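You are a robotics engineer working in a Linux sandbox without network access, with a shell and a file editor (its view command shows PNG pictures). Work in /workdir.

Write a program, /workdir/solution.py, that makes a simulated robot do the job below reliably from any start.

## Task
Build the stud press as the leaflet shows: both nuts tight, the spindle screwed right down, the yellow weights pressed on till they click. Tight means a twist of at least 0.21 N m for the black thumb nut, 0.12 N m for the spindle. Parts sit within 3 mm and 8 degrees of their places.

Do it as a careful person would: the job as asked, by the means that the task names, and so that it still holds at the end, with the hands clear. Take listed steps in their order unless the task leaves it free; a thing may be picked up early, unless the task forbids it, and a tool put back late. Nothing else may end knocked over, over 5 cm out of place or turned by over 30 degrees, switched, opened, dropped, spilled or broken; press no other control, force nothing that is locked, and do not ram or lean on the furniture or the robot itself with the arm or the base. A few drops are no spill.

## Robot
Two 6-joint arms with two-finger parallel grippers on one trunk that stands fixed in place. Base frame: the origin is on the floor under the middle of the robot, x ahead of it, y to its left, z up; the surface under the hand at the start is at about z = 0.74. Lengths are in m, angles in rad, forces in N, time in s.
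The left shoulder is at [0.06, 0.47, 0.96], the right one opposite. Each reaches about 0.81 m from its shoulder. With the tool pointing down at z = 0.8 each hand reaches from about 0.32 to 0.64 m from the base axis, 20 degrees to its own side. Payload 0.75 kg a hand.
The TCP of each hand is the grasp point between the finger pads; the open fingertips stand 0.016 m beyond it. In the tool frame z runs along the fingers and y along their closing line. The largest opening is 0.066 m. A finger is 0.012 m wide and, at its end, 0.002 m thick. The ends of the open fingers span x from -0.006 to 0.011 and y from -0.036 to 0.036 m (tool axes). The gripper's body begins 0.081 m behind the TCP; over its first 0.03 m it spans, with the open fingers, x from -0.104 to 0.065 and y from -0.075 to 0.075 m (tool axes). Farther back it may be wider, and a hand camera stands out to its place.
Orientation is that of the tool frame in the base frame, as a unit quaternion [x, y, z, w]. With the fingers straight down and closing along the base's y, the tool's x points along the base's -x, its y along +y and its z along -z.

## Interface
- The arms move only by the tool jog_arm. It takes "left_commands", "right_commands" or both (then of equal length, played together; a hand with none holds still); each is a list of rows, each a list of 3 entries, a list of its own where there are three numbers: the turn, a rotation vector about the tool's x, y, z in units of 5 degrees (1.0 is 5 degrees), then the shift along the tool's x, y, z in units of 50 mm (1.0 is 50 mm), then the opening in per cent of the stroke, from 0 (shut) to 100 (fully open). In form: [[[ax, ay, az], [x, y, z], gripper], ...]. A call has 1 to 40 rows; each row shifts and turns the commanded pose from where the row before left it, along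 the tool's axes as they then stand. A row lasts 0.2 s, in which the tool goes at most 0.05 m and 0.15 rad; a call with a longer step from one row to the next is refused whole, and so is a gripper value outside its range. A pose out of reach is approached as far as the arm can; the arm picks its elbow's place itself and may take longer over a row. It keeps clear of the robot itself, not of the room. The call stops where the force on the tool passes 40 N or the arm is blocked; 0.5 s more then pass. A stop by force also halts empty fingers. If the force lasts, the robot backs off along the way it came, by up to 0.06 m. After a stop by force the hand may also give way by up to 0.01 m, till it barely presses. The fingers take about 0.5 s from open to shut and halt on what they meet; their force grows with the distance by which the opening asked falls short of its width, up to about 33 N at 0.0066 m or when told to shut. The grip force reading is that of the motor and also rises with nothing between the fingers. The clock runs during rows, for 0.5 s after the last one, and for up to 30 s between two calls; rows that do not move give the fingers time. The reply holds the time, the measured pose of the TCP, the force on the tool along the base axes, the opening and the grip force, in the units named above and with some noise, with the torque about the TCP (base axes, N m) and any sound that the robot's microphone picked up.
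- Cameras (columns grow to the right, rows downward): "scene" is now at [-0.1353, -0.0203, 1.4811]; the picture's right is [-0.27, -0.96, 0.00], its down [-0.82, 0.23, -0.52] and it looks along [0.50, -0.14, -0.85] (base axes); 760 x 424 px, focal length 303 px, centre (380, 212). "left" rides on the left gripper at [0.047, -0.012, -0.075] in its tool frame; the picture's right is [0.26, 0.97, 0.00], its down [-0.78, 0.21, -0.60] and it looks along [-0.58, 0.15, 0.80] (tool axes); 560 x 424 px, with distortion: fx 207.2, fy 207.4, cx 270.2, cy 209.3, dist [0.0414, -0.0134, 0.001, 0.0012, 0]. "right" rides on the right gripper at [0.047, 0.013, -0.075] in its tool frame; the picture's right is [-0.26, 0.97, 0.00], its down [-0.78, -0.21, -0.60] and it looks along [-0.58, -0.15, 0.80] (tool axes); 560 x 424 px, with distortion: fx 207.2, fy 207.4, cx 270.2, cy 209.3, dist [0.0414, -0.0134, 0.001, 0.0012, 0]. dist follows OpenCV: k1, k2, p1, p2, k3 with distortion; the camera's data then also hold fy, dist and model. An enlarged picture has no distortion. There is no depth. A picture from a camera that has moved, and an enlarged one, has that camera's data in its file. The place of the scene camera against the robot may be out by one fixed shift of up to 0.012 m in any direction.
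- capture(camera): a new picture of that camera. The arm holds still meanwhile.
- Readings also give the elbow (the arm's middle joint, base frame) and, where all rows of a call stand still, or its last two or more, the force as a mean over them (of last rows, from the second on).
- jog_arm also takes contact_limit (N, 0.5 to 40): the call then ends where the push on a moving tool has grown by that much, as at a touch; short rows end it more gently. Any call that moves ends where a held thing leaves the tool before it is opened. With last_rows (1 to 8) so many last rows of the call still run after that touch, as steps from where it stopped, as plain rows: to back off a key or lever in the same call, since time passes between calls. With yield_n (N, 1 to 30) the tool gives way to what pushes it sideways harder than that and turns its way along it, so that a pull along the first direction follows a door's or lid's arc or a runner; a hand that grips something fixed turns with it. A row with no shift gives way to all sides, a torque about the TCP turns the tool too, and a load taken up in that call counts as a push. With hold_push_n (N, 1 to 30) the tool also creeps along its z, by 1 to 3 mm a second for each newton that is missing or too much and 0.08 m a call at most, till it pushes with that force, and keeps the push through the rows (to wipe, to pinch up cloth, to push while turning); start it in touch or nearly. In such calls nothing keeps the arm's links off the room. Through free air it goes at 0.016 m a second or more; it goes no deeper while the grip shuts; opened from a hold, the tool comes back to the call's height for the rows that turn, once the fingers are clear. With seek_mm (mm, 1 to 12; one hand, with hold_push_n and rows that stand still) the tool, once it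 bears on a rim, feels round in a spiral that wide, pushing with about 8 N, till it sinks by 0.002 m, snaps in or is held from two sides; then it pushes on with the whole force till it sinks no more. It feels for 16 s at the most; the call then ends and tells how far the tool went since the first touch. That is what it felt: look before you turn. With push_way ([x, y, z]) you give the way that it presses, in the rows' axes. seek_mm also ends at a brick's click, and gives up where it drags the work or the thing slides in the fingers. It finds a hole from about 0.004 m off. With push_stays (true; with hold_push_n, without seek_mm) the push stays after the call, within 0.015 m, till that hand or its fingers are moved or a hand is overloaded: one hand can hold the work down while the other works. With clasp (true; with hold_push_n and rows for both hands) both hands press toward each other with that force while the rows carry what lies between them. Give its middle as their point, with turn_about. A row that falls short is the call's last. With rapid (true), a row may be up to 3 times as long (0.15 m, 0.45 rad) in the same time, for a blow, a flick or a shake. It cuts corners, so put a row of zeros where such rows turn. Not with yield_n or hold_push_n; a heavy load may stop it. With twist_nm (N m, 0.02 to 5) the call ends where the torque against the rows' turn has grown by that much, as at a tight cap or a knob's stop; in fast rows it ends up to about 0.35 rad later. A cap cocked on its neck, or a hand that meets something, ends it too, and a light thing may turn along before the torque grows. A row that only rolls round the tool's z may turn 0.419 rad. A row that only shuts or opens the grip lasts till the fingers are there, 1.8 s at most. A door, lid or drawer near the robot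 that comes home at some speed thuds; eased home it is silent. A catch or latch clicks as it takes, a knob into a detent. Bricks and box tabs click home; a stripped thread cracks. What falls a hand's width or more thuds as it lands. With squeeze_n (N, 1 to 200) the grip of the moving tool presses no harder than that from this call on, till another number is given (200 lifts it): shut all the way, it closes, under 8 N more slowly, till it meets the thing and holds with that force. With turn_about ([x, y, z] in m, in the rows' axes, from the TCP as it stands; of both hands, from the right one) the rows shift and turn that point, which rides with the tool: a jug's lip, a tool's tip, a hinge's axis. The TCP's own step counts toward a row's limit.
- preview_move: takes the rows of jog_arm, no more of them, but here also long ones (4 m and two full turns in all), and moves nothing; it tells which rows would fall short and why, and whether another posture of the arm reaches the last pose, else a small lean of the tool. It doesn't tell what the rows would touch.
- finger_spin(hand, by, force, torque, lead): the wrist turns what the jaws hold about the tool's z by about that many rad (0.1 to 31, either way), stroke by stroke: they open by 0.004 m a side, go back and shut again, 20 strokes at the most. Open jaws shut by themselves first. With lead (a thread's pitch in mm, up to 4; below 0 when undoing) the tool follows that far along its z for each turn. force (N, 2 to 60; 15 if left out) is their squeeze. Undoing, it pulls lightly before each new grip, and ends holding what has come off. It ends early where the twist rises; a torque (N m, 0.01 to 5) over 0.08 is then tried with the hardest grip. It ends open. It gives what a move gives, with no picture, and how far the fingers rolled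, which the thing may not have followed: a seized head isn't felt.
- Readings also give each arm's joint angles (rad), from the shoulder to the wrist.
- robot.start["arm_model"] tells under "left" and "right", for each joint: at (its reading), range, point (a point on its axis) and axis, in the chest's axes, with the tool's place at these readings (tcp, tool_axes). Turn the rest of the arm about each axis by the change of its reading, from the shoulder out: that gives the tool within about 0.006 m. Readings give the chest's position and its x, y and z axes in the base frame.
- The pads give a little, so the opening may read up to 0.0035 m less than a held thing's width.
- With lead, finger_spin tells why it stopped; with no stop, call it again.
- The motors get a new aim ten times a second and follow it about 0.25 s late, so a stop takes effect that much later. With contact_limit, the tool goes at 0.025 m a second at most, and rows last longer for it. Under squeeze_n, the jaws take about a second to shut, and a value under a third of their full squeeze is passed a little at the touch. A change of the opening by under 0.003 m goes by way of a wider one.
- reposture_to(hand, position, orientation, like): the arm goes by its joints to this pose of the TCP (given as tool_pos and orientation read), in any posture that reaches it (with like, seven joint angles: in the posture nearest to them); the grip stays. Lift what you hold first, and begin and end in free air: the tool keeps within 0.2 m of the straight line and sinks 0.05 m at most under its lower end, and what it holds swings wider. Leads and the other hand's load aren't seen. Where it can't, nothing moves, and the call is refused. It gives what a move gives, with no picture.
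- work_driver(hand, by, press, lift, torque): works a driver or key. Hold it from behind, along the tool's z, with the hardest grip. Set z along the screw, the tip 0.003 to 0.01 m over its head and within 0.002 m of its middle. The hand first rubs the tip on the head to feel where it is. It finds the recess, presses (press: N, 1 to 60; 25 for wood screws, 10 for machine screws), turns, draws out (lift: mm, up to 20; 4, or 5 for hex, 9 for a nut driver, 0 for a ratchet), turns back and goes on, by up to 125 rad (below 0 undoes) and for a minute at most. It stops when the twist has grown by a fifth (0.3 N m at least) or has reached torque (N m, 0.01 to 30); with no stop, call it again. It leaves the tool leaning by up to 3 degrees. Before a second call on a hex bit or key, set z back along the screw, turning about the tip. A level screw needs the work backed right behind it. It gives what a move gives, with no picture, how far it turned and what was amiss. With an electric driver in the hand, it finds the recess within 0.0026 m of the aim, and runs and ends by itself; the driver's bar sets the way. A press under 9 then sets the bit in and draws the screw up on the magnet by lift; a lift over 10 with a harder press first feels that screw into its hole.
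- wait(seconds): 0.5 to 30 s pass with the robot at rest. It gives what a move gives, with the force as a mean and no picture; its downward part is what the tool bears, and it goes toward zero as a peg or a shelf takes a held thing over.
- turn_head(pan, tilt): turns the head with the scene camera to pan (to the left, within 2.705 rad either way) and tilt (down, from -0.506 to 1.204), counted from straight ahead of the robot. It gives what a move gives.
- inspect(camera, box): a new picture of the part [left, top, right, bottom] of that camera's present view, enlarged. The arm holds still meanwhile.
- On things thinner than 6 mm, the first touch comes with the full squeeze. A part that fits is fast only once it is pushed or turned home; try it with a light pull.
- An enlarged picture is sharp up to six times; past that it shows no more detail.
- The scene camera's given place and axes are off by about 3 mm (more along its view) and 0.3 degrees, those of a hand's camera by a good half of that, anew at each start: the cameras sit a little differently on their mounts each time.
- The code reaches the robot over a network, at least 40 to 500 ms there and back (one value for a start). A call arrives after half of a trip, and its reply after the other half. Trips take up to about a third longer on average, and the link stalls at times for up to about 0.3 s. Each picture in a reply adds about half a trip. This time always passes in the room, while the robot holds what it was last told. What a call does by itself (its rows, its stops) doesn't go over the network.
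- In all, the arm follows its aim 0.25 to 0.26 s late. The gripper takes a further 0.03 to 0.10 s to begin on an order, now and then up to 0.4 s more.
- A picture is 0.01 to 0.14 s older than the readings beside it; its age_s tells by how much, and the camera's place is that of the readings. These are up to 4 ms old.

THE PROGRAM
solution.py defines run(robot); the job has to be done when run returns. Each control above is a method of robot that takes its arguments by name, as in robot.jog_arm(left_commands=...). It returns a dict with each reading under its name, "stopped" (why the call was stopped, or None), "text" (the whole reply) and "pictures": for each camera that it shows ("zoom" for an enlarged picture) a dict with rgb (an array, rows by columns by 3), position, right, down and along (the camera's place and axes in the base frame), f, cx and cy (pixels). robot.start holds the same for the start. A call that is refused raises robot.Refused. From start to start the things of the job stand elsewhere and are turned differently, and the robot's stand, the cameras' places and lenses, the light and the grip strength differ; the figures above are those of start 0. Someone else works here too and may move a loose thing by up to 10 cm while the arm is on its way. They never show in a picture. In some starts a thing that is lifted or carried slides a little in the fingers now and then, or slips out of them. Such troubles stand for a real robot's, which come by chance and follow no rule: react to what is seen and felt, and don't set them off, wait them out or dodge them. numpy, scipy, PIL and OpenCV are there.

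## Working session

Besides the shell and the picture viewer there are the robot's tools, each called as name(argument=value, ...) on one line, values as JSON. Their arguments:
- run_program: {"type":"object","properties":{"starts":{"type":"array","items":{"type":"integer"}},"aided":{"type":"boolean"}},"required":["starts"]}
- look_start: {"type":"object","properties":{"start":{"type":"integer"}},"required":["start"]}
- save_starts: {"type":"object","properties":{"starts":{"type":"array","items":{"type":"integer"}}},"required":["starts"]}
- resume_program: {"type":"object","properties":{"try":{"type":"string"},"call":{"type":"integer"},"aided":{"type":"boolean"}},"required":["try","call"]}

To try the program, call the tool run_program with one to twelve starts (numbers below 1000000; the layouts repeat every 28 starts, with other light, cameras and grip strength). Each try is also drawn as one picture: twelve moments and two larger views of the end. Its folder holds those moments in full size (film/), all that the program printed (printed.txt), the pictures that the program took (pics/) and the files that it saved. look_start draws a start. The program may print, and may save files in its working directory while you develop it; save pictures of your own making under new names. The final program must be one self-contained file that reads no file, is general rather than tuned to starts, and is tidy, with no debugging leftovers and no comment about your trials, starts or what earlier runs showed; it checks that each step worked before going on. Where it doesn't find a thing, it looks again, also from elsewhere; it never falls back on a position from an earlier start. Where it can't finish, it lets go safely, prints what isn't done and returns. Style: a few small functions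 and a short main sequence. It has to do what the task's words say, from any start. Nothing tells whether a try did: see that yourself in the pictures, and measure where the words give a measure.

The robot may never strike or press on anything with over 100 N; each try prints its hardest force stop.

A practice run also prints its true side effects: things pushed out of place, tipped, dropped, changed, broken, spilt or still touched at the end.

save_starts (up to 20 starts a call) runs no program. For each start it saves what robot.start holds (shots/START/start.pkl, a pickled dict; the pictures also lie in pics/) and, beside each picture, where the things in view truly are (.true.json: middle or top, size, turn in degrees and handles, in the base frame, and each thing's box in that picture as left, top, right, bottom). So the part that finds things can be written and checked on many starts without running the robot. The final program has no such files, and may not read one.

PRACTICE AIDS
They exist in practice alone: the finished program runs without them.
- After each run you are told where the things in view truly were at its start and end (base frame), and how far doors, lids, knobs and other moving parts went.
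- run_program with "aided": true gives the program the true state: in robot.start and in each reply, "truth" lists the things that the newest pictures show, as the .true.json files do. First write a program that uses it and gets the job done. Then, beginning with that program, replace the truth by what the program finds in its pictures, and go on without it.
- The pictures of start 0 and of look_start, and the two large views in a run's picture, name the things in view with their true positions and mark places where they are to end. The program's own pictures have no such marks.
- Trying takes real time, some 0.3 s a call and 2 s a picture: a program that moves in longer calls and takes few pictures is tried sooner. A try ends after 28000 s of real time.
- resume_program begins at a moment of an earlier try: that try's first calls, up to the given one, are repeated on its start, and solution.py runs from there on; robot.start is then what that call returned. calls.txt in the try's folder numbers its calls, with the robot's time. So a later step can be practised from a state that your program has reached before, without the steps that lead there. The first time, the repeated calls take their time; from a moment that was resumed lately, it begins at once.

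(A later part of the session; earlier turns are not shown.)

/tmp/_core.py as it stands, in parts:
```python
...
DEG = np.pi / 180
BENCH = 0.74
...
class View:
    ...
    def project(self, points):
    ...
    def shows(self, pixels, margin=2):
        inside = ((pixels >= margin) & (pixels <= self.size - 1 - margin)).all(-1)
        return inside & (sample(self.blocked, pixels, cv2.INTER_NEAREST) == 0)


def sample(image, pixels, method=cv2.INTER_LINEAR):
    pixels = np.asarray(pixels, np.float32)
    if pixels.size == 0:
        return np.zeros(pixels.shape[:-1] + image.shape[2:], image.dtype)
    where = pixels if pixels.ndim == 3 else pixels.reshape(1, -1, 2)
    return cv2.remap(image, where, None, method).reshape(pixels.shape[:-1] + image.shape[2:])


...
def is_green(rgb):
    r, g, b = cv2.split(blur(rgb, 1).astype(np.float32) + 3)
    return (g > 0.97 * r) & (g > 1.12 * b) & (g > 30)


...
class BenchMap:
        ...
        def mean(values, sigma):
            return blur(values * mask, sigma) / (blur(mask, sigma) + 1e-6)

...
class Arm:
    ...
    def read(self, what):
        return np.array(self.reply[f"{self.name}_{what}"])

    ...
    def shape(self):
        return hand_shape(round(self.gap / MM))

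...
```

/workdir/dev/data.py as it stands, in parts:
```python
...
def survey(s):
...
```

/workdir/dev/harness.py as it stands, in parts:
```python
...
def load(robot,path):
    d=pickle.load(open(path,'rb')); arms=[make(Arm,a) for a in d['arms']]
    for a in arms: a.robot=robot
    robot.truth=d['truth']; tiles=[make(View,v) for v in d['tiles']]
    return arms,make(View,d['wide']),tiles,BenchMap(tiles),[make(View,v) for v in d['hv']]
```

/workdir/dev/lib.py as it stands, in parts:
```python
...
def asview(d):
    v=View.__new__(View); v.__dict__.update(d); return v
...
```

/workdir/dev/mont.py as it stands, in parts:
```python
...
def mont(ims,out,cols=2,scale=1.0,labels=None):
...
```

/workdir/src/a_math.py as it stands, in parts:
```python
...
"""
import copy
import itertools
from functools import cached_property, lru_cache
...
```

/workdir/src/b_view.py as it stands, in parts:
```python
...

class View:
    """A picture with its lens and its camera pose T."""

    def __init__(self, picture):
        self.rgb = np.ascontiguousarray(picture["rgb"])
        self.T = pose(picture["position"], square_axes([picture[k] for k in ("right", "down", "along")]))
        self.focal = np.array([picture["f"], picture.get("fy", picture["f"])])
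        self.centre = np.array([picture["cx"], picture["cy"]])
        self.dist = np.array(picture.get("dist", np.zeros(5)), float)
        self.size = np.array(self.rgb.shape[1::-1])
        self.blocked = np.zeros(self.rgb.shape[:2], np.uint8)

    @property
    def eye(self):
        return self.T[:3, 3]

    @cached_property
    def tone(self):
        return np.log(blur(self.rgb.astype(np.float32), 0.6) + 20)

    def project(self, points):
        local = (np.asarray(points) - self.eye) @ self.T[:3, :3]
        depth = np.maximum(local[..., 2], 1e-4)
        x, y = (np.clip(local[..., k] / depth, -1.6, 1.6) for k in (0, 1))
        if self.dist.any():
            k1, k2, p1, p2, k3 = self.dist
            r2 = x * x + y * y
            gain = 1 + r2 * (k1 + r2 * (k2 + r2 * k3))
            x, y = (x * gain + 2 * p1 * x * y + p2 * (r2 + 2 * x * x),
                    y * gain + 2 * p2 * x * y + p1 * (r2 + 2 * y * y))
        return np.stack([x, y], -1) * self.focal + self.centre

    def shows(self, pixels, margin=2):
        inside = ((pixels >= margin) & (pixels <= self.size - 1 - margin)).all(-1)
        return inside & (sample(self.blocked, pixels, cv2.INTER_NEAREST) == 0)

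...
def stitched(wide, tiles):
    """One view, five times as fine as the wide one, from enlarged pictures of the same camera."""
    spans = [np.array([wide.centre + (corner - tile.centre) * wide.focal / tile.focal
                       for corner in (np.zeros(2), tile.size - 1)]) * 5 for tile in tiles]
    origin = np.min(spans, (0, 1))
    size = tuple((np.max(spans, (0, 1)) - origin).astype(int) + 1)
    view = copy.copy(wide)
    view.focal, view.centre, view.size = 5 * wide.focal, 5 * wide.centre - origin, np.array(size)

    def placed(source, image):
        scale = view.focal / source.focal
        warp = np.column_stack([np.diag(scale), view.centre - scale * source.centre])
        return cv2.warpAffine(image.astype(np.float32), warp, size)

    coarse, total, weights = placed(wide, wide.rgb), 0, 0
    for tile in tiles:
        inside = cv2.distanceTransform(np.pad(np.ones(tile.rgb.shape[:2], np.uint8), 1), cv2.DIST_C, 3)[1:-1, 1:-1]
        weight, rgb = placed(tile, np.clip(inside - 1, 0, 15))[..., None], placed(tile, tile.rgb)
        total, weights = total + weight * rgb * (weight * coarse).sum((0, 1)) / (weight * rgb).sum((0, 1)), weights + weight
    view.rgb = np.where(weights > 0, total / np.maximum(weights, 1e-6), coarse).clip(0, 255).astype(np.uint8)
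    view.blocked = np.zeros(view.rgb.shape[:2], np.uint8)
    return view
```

```bash
cd /workdir; cat src/f_calib.py dev/harness.py dev/lib.py dev/data.py dev/rec.py dev/see.py dev/mont.py dev/x4.py dev/x2.py
```

```text
# ---------------------------------------------------------------- calibration

def scene_view(robot, wide, point, width=128):
    """An enlarged scene picture round a point, posed like the wide view."""
    middle = np.clip(wide.project(point), [width / 2, width * 0.28], wide.size - [width / 2, width * 0.28])
    box = np.r_[middle - [width / 2, width * 0.28], middle + [width / 2, width * 0.28]]
    view = View(robot.inspect(camera="scene", box=[int(v) for v in box])["pictures"]["zoom"])
    view.T = wide.T
    return view


def scene_tiles(robot, wide):
    spots = [(0.64, y) for y in (0.5, 0.17, -0.16, -0.49)] + [(0.34, y) for y in (0.54, 0.27, 0, -0.27, -0.54)]
    return [scene_view(robot, wide, (x, y, BENCH + 0.01)) for x, y in spots]


def calibration_poses(arm):
    """Hand poses high over the bench that differ in place, roll and lean."""
    spots = [(0.33, 0.33, 0.00, 1.0, 0.0, 0.0), (0.43, 0.36, 0.00, -0.9, 0.0, -0.3),
             (0.44, 0.20, 0.02, -1.9, -0.3, -0.1), (0.33, 0.06, 0.00, -1.0, 0.0, 0.0),
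             (0.31, 0.13, 0.01, 0.6, 0.35, 0.1), (0.36, 0.24, 0.02, 1.9, 0.0, 0.15)]
    s = arm.side
    return [pointing_down((x, s * y, BENCH + 0.21 + z), s * yaw, (s * a, b)) for x, y, z, yaw, a, b in spots]


def calibrate(arms, wide, shots):
    """Fits the scene camera's pose and each arm's joint offsets and camera mount to the shots."""
    spread = np.r_[[10 * MM] * 3, [0.3 * DEG] * 3,
                   np.tile(np.r_[[1 * DEG] * 3, [3 * DEG] * 3, [1.7 * MM] * 3, [0.17 * DEG] * 3], 2),
                   np.tile(np.r_[[0.2 * MM] * 3, [0.04 * DEG] * 3], len(shots))]
    pairs = [(rays[::len(rays) // 50 + 1], carry(inverse(wide.T), points)[::len(rays) // 50 + 1])
             for _, _, rays, points in shots]

    def arm_terms(x, arm):
        terms = x[6 + 12 * arms.index(arm):]
        return terms[:6], nudged(arm.read_mount, terms[6:12])

    def misses(scaled):
        x, found = scaled * spread, [scaled]
        scene = nudged(wide.T, x[:6])
        for k, ((arm, q, _, _), (rays, scene_rays)) in enumerate(zip(shots, pairs)):
            offsets, mount = arm_terms(x, arm)
            camera = nudged(arm.chain(q + offsets)[0] @ mount, x[30 + 6 * k:36 + 6 * k])
            found.append((on_bench(camera, rays) - on_bench(scene, scene_rays))[:, :2].ravel() / (0.3 * MM))
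        return np.concatenate(found)

    x = least_squares(misses, np.zeros(len(spread)), max_nfev=5, method="trf", x_scale=30.0).x * spread
    wide.T = nudged(wide.T, x[:6])
    for arm in arms:
        arm.offsets, arm.mount = arm_terms(x, arm)



import sys,os,time,pickle,glob; sys.path.insert(0,'/workdir/dev')
from rec import Rec
park=lambda a: pointing_down((0.24,a.side*0.47,1.10))
def setup(robot):
    arms=[Arm(robot,'left'),Arm(robot,'right')]
    for a in arms: a.move(park(a),stride=0.045)
    robot.turn_head(pan=0,tilt=0.9)
    wide=View(robot.capture(camera='scene')['pictures']['scene'])
    tiles=scene_tiles(robot,wide)
    bench=BenchMap(tiles); shots=[]; hv=[]
    for a in arms:
        for T in calibration_poses(a):
            a.move(T,stride=0.045,still=2); v=a.snap(); f=bench.locate(v,[45,12,5])
            if f: shots.append((a,a.q,*f)); hv.append((a,a.q,v))
            else: print('no fix')
        a.move(park(a),stride=0.045)
    calibrate(arms,wide,shots)
    for v in tiles: v.T=wide.T
    bench=BenchMap(tiles)
    for a,q,v in hv: v.T=a.chain(q+a.offsets)[0]@a.mount; bench.locate(v,[5])
    return arms,wide,tiles,bench,[v for _,_,v in hv]
def bare(o): return {k:v for k,v in o.__dict__.items() if k not in('robot','tone','reply')}
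def save(robot,arms,wide,tiles,hv,name='state.pkl'):
    pickle.dump(dict(arms=[bare(a) for a in arms],wide=bare(wide),tiles=[bare(v) for v in tiles],hv=[bare(v) for v in hv],truth=robot.truth,calls=len(robot.log)-1),open(name,'wb')); print('saved at call',len(robot.log)-1)
def make(c,d): o=c.__new__(c); o.__dict__.update(d); return o
def load(robot,path):
    d=pickle.load(open(path,'rb')); arms=[make(Arm,a) for a in d['arms']]
    for a in arms: a.robot=robot
    robot.truth=d['truth']; tiles=[make(View,v) for v in d['tiles']]
    return arms,make(View,d['wide']),tiles,BenchMap(tiles),[make(View,v) for v in d['hv']]
import sys,glob,pickle,time; sys.path.insert(0,'/workdir/dev'); sys.path.insert(0,'/workdir')
import numpy as np
np.set_printoptions(precision=2,suppress=True,linewidth=170)
_src=''.join(open(f).read() for f in sorted(glob.glob('/workdir/src/[a-y]_*.py')))
open('/tmp/_core.py','w').write(_src)
exec(compile(_src,'/tmp/_core.py','exec'),globals())
from mont import mont
def asview(d):
    v=View.__new__(View); v.__dict__.update(d); return v
def rect(v,T,w,h,s,grid=10):
    """plane z=0 of T, w x h mm, s px/mm"""
    xs=(np.arange(int(w*s))-w*s/2)/s*MM; ys=-(np.arange(int(h*s))-h*s/2)/s*MM
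    X,Y=np.meshgrid(xs,ys); P=carry(T,np.dstack([X,Y,0*X]))
    im=sample(v.rgb,v.project(P),cv2.INTER_CUBIC).copy()
    im=(255*(im/255.)**0.7).astype(np.uint8)
    if grid:
        for x in range(-int(w/2/grid)*grid,int(w/2)+1,grid):
            for y in range(-int(h/2/grid)*grid,int(h/2)+1,grid):
                cv2.drawMarker(im,(int(w*s/2+x*s),int(h*s/2-y*s)),(255,0,0) if x and y else (255,255,0),cv2.MARKER_CROSS,5,1)
    return im
def draw(v,items,others=(),zoom=2,crop=None,pad=25):
    """items: (shape,T)"""
    im=cv2.resize((255*(v.rgb/255.)**0.75).astype(np.uint8),None,fx=zoom,fy=zoom,interpolation=cv2.INTER_CUBIC); P=[]
    for s,T in items:
        p=(v.project(s.outline(T,v,others)[0])+.5)*zoom-.5; P.append(p)
        for x,y in p: cv2.circle(im,(int(x*16),int(y*16)),12,(255,0,255),-1,cv2.LINE_AA,4)
    P=np.vstack(P)
    if crop and len(P):
        c=(P.min(0)+P.max(0))/2; h=max(((P.max(0)-P.min(0))/2+pad)/np.array(crop))*np.array(crop)
        k=crop[0]/(2*h[0]); im=cv2.warpAffine(im,np.array([[k,0,crop[0]/2-k*c[0]],[0,k,crop[1]/2-k*c[1]]]),crop,flags=cv2.INTER_AREA)
    return im
from lib import *
def survey(s):
    o=pickle.load(open(glob.glob(f'runs/00[45]_start{s}/survey.pkl')[0],'rb'))
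    vs=[View(list(r['pictures'].values())[0]) for r in o]; tr={}
    for r in o:
        for t in r.get('truth',[]):
            L=tr.setdefault(t['name'],[])
            if not any(u['centre']==t['centre'] for u in L): L.append(t)
    return vs[0],stitched(vs[0],vs[1:]),tr
import pickle,time,numpy as np
np.set_printoptions(precision=2,suppress=True,linewidth=170)
class Rec:
    """logs all calls"""
    def __init__(s,robot): s._r=robot; s.start=robot.start; s.Refused=robot.Refused; s.log=[('start',{},robot.start)]; s.truth={}; s._t(robot.start)
    def _t(s,r):
        for t in r.get('truth',[]):
            L=s.truth.setdefault(t['name'],[])
            L[:]=[u for u in L if np.hypot(*(np.array(u['centre'])-t['centre'])[:2])>0.012]+[t]
    def __getattr__(s,n):
        def f(**k):
            r=getattr(s._r,n)(**k); s.log.append((n,k,r)); s._t(r); return r
        return f
    def save(s): pickle.dump(s.log,open('log.pkl','wb'))
import sys,pickle; sys.path.insert(0,'/workdir/dev')
from mont import mont
V,T=pickle.load(open(sys.argv[1],'rb'))
idx=[int(a) for a in sys.argv[3:]]
mont([V[i][1]['rgb'] for i in idx],'pics/m.png',int(sys.argv[2]),1.0,[f'{i} {V[i][0]}' for i in idx])
import sys,cv2,numpy as np
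def mont(ims,out,cols=2,scale=1.0,labels=None):
    ims=[cv2.imread(i) if isinstance(i,str) else np.ascontiguousarray(i[...,::-1]) for i in ims]
    if labels:
        for m,l in zip(ims,labels): cv2.putText(m,str(l),(4,18),0,0.6,(0,255,255),2)
    h=max(i.shape[0] for i in ims); w=max(i.shape[1] for i in ims)
    rows=(len(ims)+cols-1)//cols
    W=np.zeros((h*rows,w*cols,3),np.uint8)
    for k,m in enumerate(ims): W[k//cols*h:k//cols*h+m.shape[0],k%cols*w:k%cols*w+m.shape[1]]=m
    if scale!=1: W=cv2.resize(W,None,fx=scale,fy=scale,interpolation=cv2.INTER_AREA)
    cv2.imwrite(out,W)
if __name__=='__main__':
    mont(sys.argv[3:],'/workdir/pics/m.png',int(sys.argv[1]),float(sys.argv[2]),[s.split('/')[-1][:-4] for s in sys.argv[3:]])
def tr(robot,name,k=0):
    t=robot.truth[name][k]; return upright(t['centre'][0],t['centre'][1],t['foot_top_z'][0],t['yaw']*DEG)
def rep(a,tag): print(tag,a.tool[:3,3]/MM,'F',a.read('force'),'T',a.read('torque'),'gap',round(a.gap/MM,1),a.reply['stopped'])
def run(robot):
    robot=Rec(robot)
    arms,wide,tiles,bench,hv=load(robot,'/workdir/runs/011_start13/state.pkl')
    B,q=fit(SHAPES['bed'],tr(robot,'press bed'),tiles,spreads(12,0,0,2)); B,q=fit(SHAPES['bed'],B,hv+tiles,spreads(2,0,0,1)); print(B[:3,3],q)
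    a=arms[1]; p=carry(B,(-POST*MM,0,0)); G=pointing_down(p+EZ*.1,0.36-np.pi/2)@pose((-.003,0,0))
    a.opening=.04; a.move(raised(G,.1)); a.look(bench); a.move(G); a.settle(G,1*MM,2*MM,1*DEG,3); a.grip(0); a.stand(3); rep(a,'gripped')
    def see():
        nonlocal B
        v=scene_view(robot,wide,B[:3,3]+EZ*.05,170); t=robot.truth['press bed'][-1]; print('   bed',t['centre'],t['yaw'],t['tilt'],t['foot_top_z'])
    for k in range(8):
        a.play([(np.zeros(3),a.tool[:3,:3].T@np.array([-.004,-.0015,0]))]*6); rep(a,'drag'); see()
    a.grip(.04); a.play([(np.zeros(3),-EZ*.02)]*5); see()


import sys,os,time,pickle; sys.path.insert(0,'/workdir/dev')
from rec import Rec
def run(robot):
    robot=Rec(robot)
    arms=[Arm(robot,'left'),Arm(robot,'right')]
    np.set_printoptions(formatter={'float':lambda x:f'{x:6.1f}'})
    for a in arms[::-1]:
        T=pointing_down((0.24,a.side*0.47,1.10))
        robot.reposture_to(hand=a.name,position=list(T[:3,3]),orientation=[0,1,0,0]); a.stand()
    a=arms[0]; rng=np.random.default_rng(0); f=open('out.txt','w')
    a.move(pointing_down((0.40,0.1,0.97))); Z=np.zeros(3)
    for k in range(8):
        q=a.q; s=rng.normal(size=3)*.004; t=rng.normal(size=3)*.02
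        a.play([(t,s)]); L=[a.q-q]; q=a.q
        for j in range(3): a.stand(); L.append(a.q-q); q=a.q
        print(*[l*1e3 for l in L],file=f)
    for still in (0,2):
      for k in range(8):
        a.play([(Z,-EZ*.02)]); a.play([(Z,EZ*.02)]+[(Z,Z)]*still); print(still,a.q*1e3,a.tool[:3,3]*1e3,file=f)
    for k in range(8):
        a.play([(Z,-EZ*.02)]); a.play([(Z,EZ*.002)]*10); print('slow',a.q*1e3,a.tool[:3,3]*1e3,file=f)
    for k in range(12):
        a.play([(Z,EZ*.002)]); print('step',a.q*1e3,a.tool[:3,3]*1e3,file=f)
    f.close(); robot.save()
```

View /workdir/start0/pics/000_scene.png

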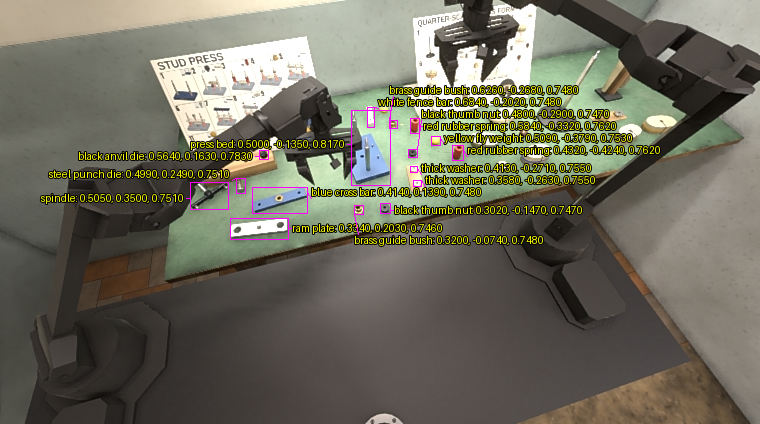

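```bash
cd /workdir; cat > /tmp/a.py <<'E'
from data import *
w,v,tr=survey(6)
print(v.size, v.focal, v.centre, v.eye)
cv2.imwrite('pics/m.png',cv2.resize(v.rgb[...,::-1],None,fx=0.8,fy=0.8,interpolation=cv2.INTER_AREA))
for n,L in tr.items():
    for t in L: print(n,t)
E
./py /tmp/a.py
```

```text
[2155  670] [1421.5 1421.5] [1107.75  350.  ] [-0.12 -0.    1.49]
press bed {'name': 'press bed', 'centre': [0.462, 0.045, 0.817], 'size': [0.17, 0.108, 0.154], 'yaw': -81.0, 'tilt': 0, 'foot_top_z': [0.74, 0.894]}
black anvil die {'name': 'black anvil die', 'centre': [0.517, 0.207, 0.783], 'size': [0.024, 0.024, 0.025], 'yaw': -87.0, 'tilt': 0, 'foot_top_z': [0.771, 0.796]}
white fence bar {'name': 'white fence bar', 'centre': [0.654, -0.087, 0.748], 'size': [0.084, 0.018, 0.016], 'yaw': 96.0, 'tilt': 0, 'foot_top_z': [0.74, 0.756]}
ram plate {'name': 'ram plate', 'centre': [0.348, 0.061, 0.746], 'size': [0.152, 0.038, 0.012], 'yaw': -90.0, 'tilt': 0, 'foot_top_z': [0.74, 0.752]}
steel punch die {'name': 'steel punch die', 'centre': [0.325, 0.26, 0.765], 'size': [0.022, 0.022, 0.05], 'yaw': -10.0, 'tilt': 0, 'foot_top_z': [0.74, 0.789]}
blue cross bar {'name': 'blue cross bar', 'centre': [0.401, 0.266, 0.748], 'size': [0.152, 0.032, 0.016], 'yaw': -94.0, 'tilt': 0, 'foot_top_z': [0.74, 0.756]}
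red rubber spring {'name': 'red rubber spring', 'centre': [0.283, -0.024, 0.762], 'size': [0.026, 0.026, 0.045], 'yaw': 74.0, 'tilt': 0, 'foot_top_z': [0.74, 0.785]}
red rubber spring {'name': 'red rubber spring', 'centre': [0.327, -0.314, 0.762], 'size': [0.026, 0.026, 0.045], 'yaw': 164.0, 'tilt': 0, 'foot_top_z': [0.74, 0.785]}
brass guide bush {'name': 'brass guide bush', 'centre': [0.369, -0.099, 0.748], 'size': [0.027, 0.027, 0.017], 'yaw': 8.0, 'tilt': 0, 'foot_top_z': [0.74, 0.757]}
brass guide bush {'name': 'brass guide bush', 'centre': [0.588, -0.05, 0.748], 'size': [0.027, 0.027, 0.017], 'yaw': 98.0, 'tilt': 0, 'foot_top_z': [0.74, 0.757]}
thick washer {'name': 'thick washer', 'centre': [0.385, -0.274, 0.755], 'size': [0.022, 0.022, 0.004], 'yaw': -91.0, 'tilt': 0, 'foot_top_z': [0.753, 0.757]}
thick washer {'name': 'thick washer', 'centre': [0.441, -0.275, 0.755], 'size': [0.022, 0.022, 0.004], 'yaw': -91.0, 'tilt': 0, 'foot_top_z': [0.753, 0.757]}
black thumb nut {'name': 'black thumb nut', 'centre': [0.412, -0.152, 0.747], 'size': [0.028, 0.028, 0.014], 'yaw': 39.0, 'tilt': 0, 'foot_top_z': [0.74, 0.754]}
black thumb nut {'name': 'black thumb nut', 'centre': [0.328, -0.25, 0.747], 'size': [0.028, 0.028, 0.014], 'yaw': -11.0, 'tilt': 0, 'foot_top_z': [0.74, 0.754]}
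spindle {'name': 'spindle', 'centre': [0.444, 0.24, 0.761], 'size': [0.116, 0.022, 0.083], 'yaw': -51.0, 'tilt': 67, 'foot_top_z': [0.712, 0.809]}
yellow fly weight {'name': 'yellow fly weight', 'centre': [0.4, -0.342, 0.753], 'size': [0.03, 0.03, 0.026], 'yaw': -26.0, 'tilt': 0, 'foot_top_z': [0.74, 0.766]}
```

View /workdir/pics/m.png

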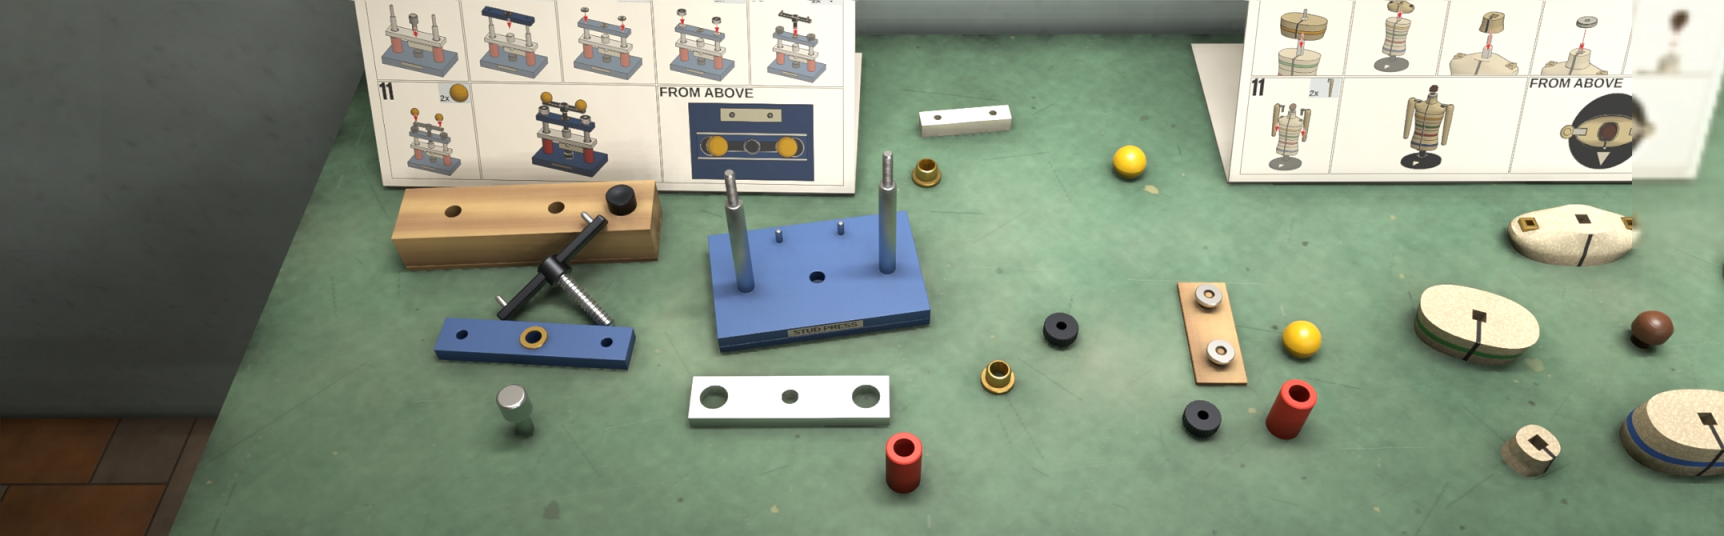

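```bash
cd /workdir; cat > /tmp/a.py <<'E'
from data import *
d=pickle.load(open('runs/011_start13/state.pkl','rb'))
for a in d['arms']: print(a['limits'].T, a['points']*1000, a['offsets']/DEG, sep='\n')
hv=[asview(v) for v in d['hv']]
mont([hv[i].rgb for i in (0,3,5,6,9,11)],'pics/m.png',3,0.8,[0,3,5,6,9,11])
E
./py /tmp/a.py
```

```text
[[-3.05 -1.82  0.03 -3.05 -1.83 -3.05]
 [ 3.05  1.22  3.11  3.05  2.2   3.05]]
[[  60.   469.9  911.8]
 [  60.   469.9  959.9]
 [ 162.4  334.1 1214.1]
 [ 282.3  175.3 1234.7]
 [ 342.2   95.9 1245. ]
 [ 340.7   97.8 1140.3]]
[-0.74 -0.44  0.41  2.58  0.97  4.33]
[[-3.05 -1.82  0.03 -3.05 -1.83 -3.05]
 [ 3.05  1.22  3.11  3.05  2.2   3.05]]
[[  60.  -470.1  911.9]
 [  60.  -470.1  959.9]
 [ 148.3 -391.6 1242. ]
 [ 297.8 -258.9 1236.2]
 [ 372.5 -192.5 1233.3]
 [ 370.7 -193.8 1128.5]]
[ 0.09 -0.26  0.37 -0.51  1.91 -2.74]
```

View /workdir/pics/m.png

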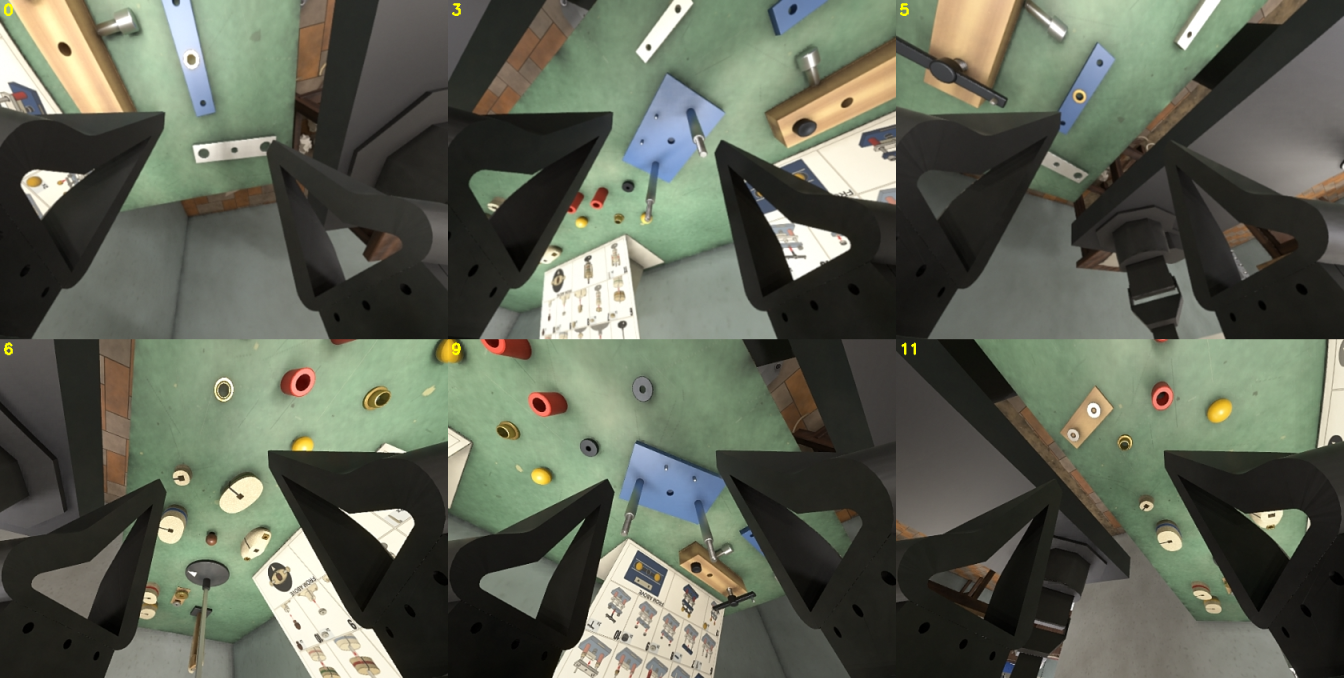

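```bash
cd /workdir; cat > /tmp/a.py <<'E'
from data import *
for s in (13,10):
    d=pickle.load(open(f'runs/011_start{s}/state.pkl','rb'))
    hv=[asview(v) for v in d['hv']]
    xs=np.arange(0.12,0.34,0.001); 
    for y in (0.3,0.15,0,-0.15,-0.3):
        out=[]
        for v in hv:
            P=np.column_stack([xs,xs*0+y,xs*0+BENCH]); p=v.project(P); ok=v.shows(p)
            g=sample(is_green(v.rgb).astype(np.uint8),p,cv2.INTER_NEAREST)>0
            if ok[40:160].all() and g[150:].mean()>0.5: out.append(round(xs[np.argmax(np.convolve(g,np.ones(8),'valid')==8)],3))
        print(s,y,out)
for s in range(14):
    w,v,tr=survey(s); out=[]
    for y in (0.3,0.15,0,-0.15,-0.3):
        P=np.column_stack([xs,xs*0+y,xs*0+BENCH]); p=w.project(P)
        g=sample(is_green(w.rgb).astype(np.uint8),p,cv2.INTER_NEAREST)>0
        out.append(round(xs[np.argmax(np.convolve(g,np.ones(8),'valid')==8)],3))
    print(s,w.eye,out, min(t['centre'][0] for L in tr.values() for t in L))
E
./py /tmp/a.py
```

```text
13 0.3 [np.float64(0.197), np.float64(0.196), np.float64(0.194), np.float64(0.192)]
13 0.15 [np.float64(0.194), np.float64(0.195), np.float64(0.12), np.float64(0.12)]
13 0 [np.float64(0.12), np.float64(0.12), np.float64(0.127)]
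13 -0.15 [np.float64(0.203), np.float64(0.12), np.float64(0.12)]
13 -0.3 [np.float64(0.12), np.float64(0.12), np.float64(0.12)]
10 0.3 [np.float64(0.252), np.float64(0.253), np.float64(0.251), np.float64(0.253)]
10 0.15 [np.float64(0.251), np.float64(0.251), np.float64(0.25)]
10 0 [np.float64(0.251)]
10 -0.15 [np.float64(0.153), np.float64(0.249), np.float64(0.25)]
10 -0.3 [np.float64(0.247), np.float64(0.252), np.float64(0.252), np.float64(0.253)]
0 [-0.12 -0.    1.49] [np.float64(0.255), np.float64(0.258), np.float64(0.258), np.float64(0.257), np.float64(0.254)] 0.302
1 [-0.12  0.    1.49] [np.float64(0.221), np.float64(0.221), np.float64(0.222), np.float64(0.222), np.float64(0.222)] 0.256
2 [-0.12  0.    1.49] [np.float64(0.212), np.float64(0.212), np.float64(0.212), np.float64(0.212), np.float64(0.21)] 0.288
3 [-0.12 -0.    1.49] [np.float64(0.215), np.float64(0.215), np.float64(0.215), np.float64(0.217), np.float64(0.215)] 0.262
4 [-0.12  0.    1.49] [np.float64(0.262), np.float64(0.258), np.float64(0.262), np.float64(0.258), np.float64(0.258)] 0.306
5 [-0.12  0.    1.49] [np.float64(0.231), np.float64(0.234), np.float64(0.234), np.float64(0.231), np.float64(0.231)] 0.24
6 [-0.12 -0.    1.49] [np.float64(0.221), np.float64(0.221), np.float64(0.224), np.float64(0.223), np.float64(0.223)] 0.283
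7 [-0.12  0.    1.49] [np.float64(0.215), np.float64(0.215), np.float64(0.215), np.float64(0.212), np.float64(0.213)] 0.257
8 [-0.12 -0.    1.49] [np.float64(0.257), np.float64(0.257), np.float64(0.253), np.float64(0.256), np.float64(0.252)] 0.332
9 [-0.12 -0.    1.49] [np.float64(0.258), np.float64(0.254), np.float64(0.257), np.float64(0.257), np.float64(0.254)] 0.33
10 [-0.12  0.    1.49] [np.float64(0.246), np.float64(0.245), np.float64(0.242), np.float64(0.242), np.float64(0.242)] 0.304
11 [-0.12  0.    1.49] [np.float64(0.246), np.float64(0.246), np.float64(0.243), np.float64(0.246), np.float64(0.243)] 0.305
12 [-0.12 -0.    1.49] [np.float64(0.231), np.float64(0.231), np.float64(0.231), np.float64(0.231), np.float64(0.228)] 0.265
13 [-0.12 -0.    1.49] [np.float64(0.225), np.float64(0.225), np.float64(0.224), np.float64(0.224), np.float64(0.224)] 0.251
```

```bash
cd /workdir
python3 - <<'E'
import re
p='src/b_view.py'; s=open(p).read()
s=s.replace('''        self.blocked = np.zeros(self.rgb.shape[:2], np.uint8)

    @property
    def eye''','''        self.blocked = np.zeros(self.rgb.shape[:2], np.uint8)

    @property
    def eye''')
s=s.replace('''    def project(self, points):''','''    @cached_property
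    def bench_tone(self):
        green = is_green(self.rgb)[::4, ::4]
        return np.median(self.tone[::4, ::4][green | ~green.any()], 0)

    def tinted(self, pixels, colours):
        """Whether the pixels show one of the colours, judged against the bench's own."""
        r, g, b = np.moveaxis(sample(self.tone, pixels) - self.bench_tone, -1, 0)
        tint = np.stack([r - g, b - g, b - r, (r + g + b) / 3], -1)
        return np.any([((tint > COLOURS[c][::2]) & (tint < COLOURS[c][1::2])).all(-1) for c in colours], 0)

    def project(self, points):''')
s=s.replace('''class View:
''','''COLOURS = {  # ranges of the logarithms of red / green, blue / green, blue / red and brightness
    "green": (-0.12, 0.085, -0.12, 0.075, -1, 1, -2, 0.6),
    "blue": (-0.6, 0.2, 0.13, 1.2, 0.12, 2, -2, 1),
    "red": (0.45, 3, -0.35, 0.4, -3, 0, -2, 1),
    "yellow": (0.1, 0.55, -3, -0.4, -3, -0.6, -0.45, 1.5),
    "brass": (0.11, 0.6, -0.9, 0.06, -1.3, -0.1, -2, 0.8),
    "wood": (0.22, 0.55, -0.3, 0.03, -0.8, -0.25, -0.8, 0.8),
    "black": (0.06, 0.3, 0.05, 0.33, -0.16, 0.17, -3, -0.05),
    "steel": (0.06, 0.33, 0.04, 0.3, -0.22, 0.13, -1.1, 1.5),
    "white": (0.06, 0.33, 0.0, 0.3, -0.25, 0.13, 0.2, 1.5),
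}


class View:
''',1)
s=s.replace('''    view = copy.copy(wide)
    view.focal, view.centre, view.size = 5 * wide.focal, 5 * wide.centre - origin, np.array(size)
''','''    view = View(dict(wide.picture, rgb=np.zeros((*size[::-1], 3), np.uint8)))
    view.T, view.focal, view.centre = wide.T, 5 * wide.focal, 5 * wide.centre - origin
''')
s=s.replace('''    view.blocked = np.zeros(view.rgb.shape[:2], np.uint8)
    return view''','''    return view''')
s=s.replace('''        self.rgb = np.ascontiguousarray(picture["rgb"])''','''        self.picture, self.rgb = picture, np.ascontiguousarray(picture["rgb"])''')
open(p,'w').write(s)
p='src/a_math.py'; s=open(p).read(); s=s.replace('import copy\n',''); open(p,'w').write(s)
E
cat > /tmp/a.py <<'E'
from data import *
ims=[]
pal=dict(green=(0,90,0),steel=(128,128,128),white=(255,255,255),black=(40,0,60),blue=(0,0,255),brass=(200,120,0),wood=(255,200,150),yellow=(255,255,0),red=(255,0,0))
for s in map(int,sys.argv[1:]):
    w,v,tr=survey(s)
    px=np.dstack(np.meshgrid(np.arange(v.size[0]),np.arange(v.size[1]))).astype(np.float32)
    im=np.zeros_like(v.rgb); im[:]=(0,255,255)
    for c in pal: im[v.tinted(px,[c])]=pal[c]
    ims+=[v.rgb[:,150:],im[:,150:]]
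mont(ims,'pics/m.png',2,0.45)
E
./py /tmp/a.py 0 3 5 9 2>&1 | tail
```

```text
(no output)
```

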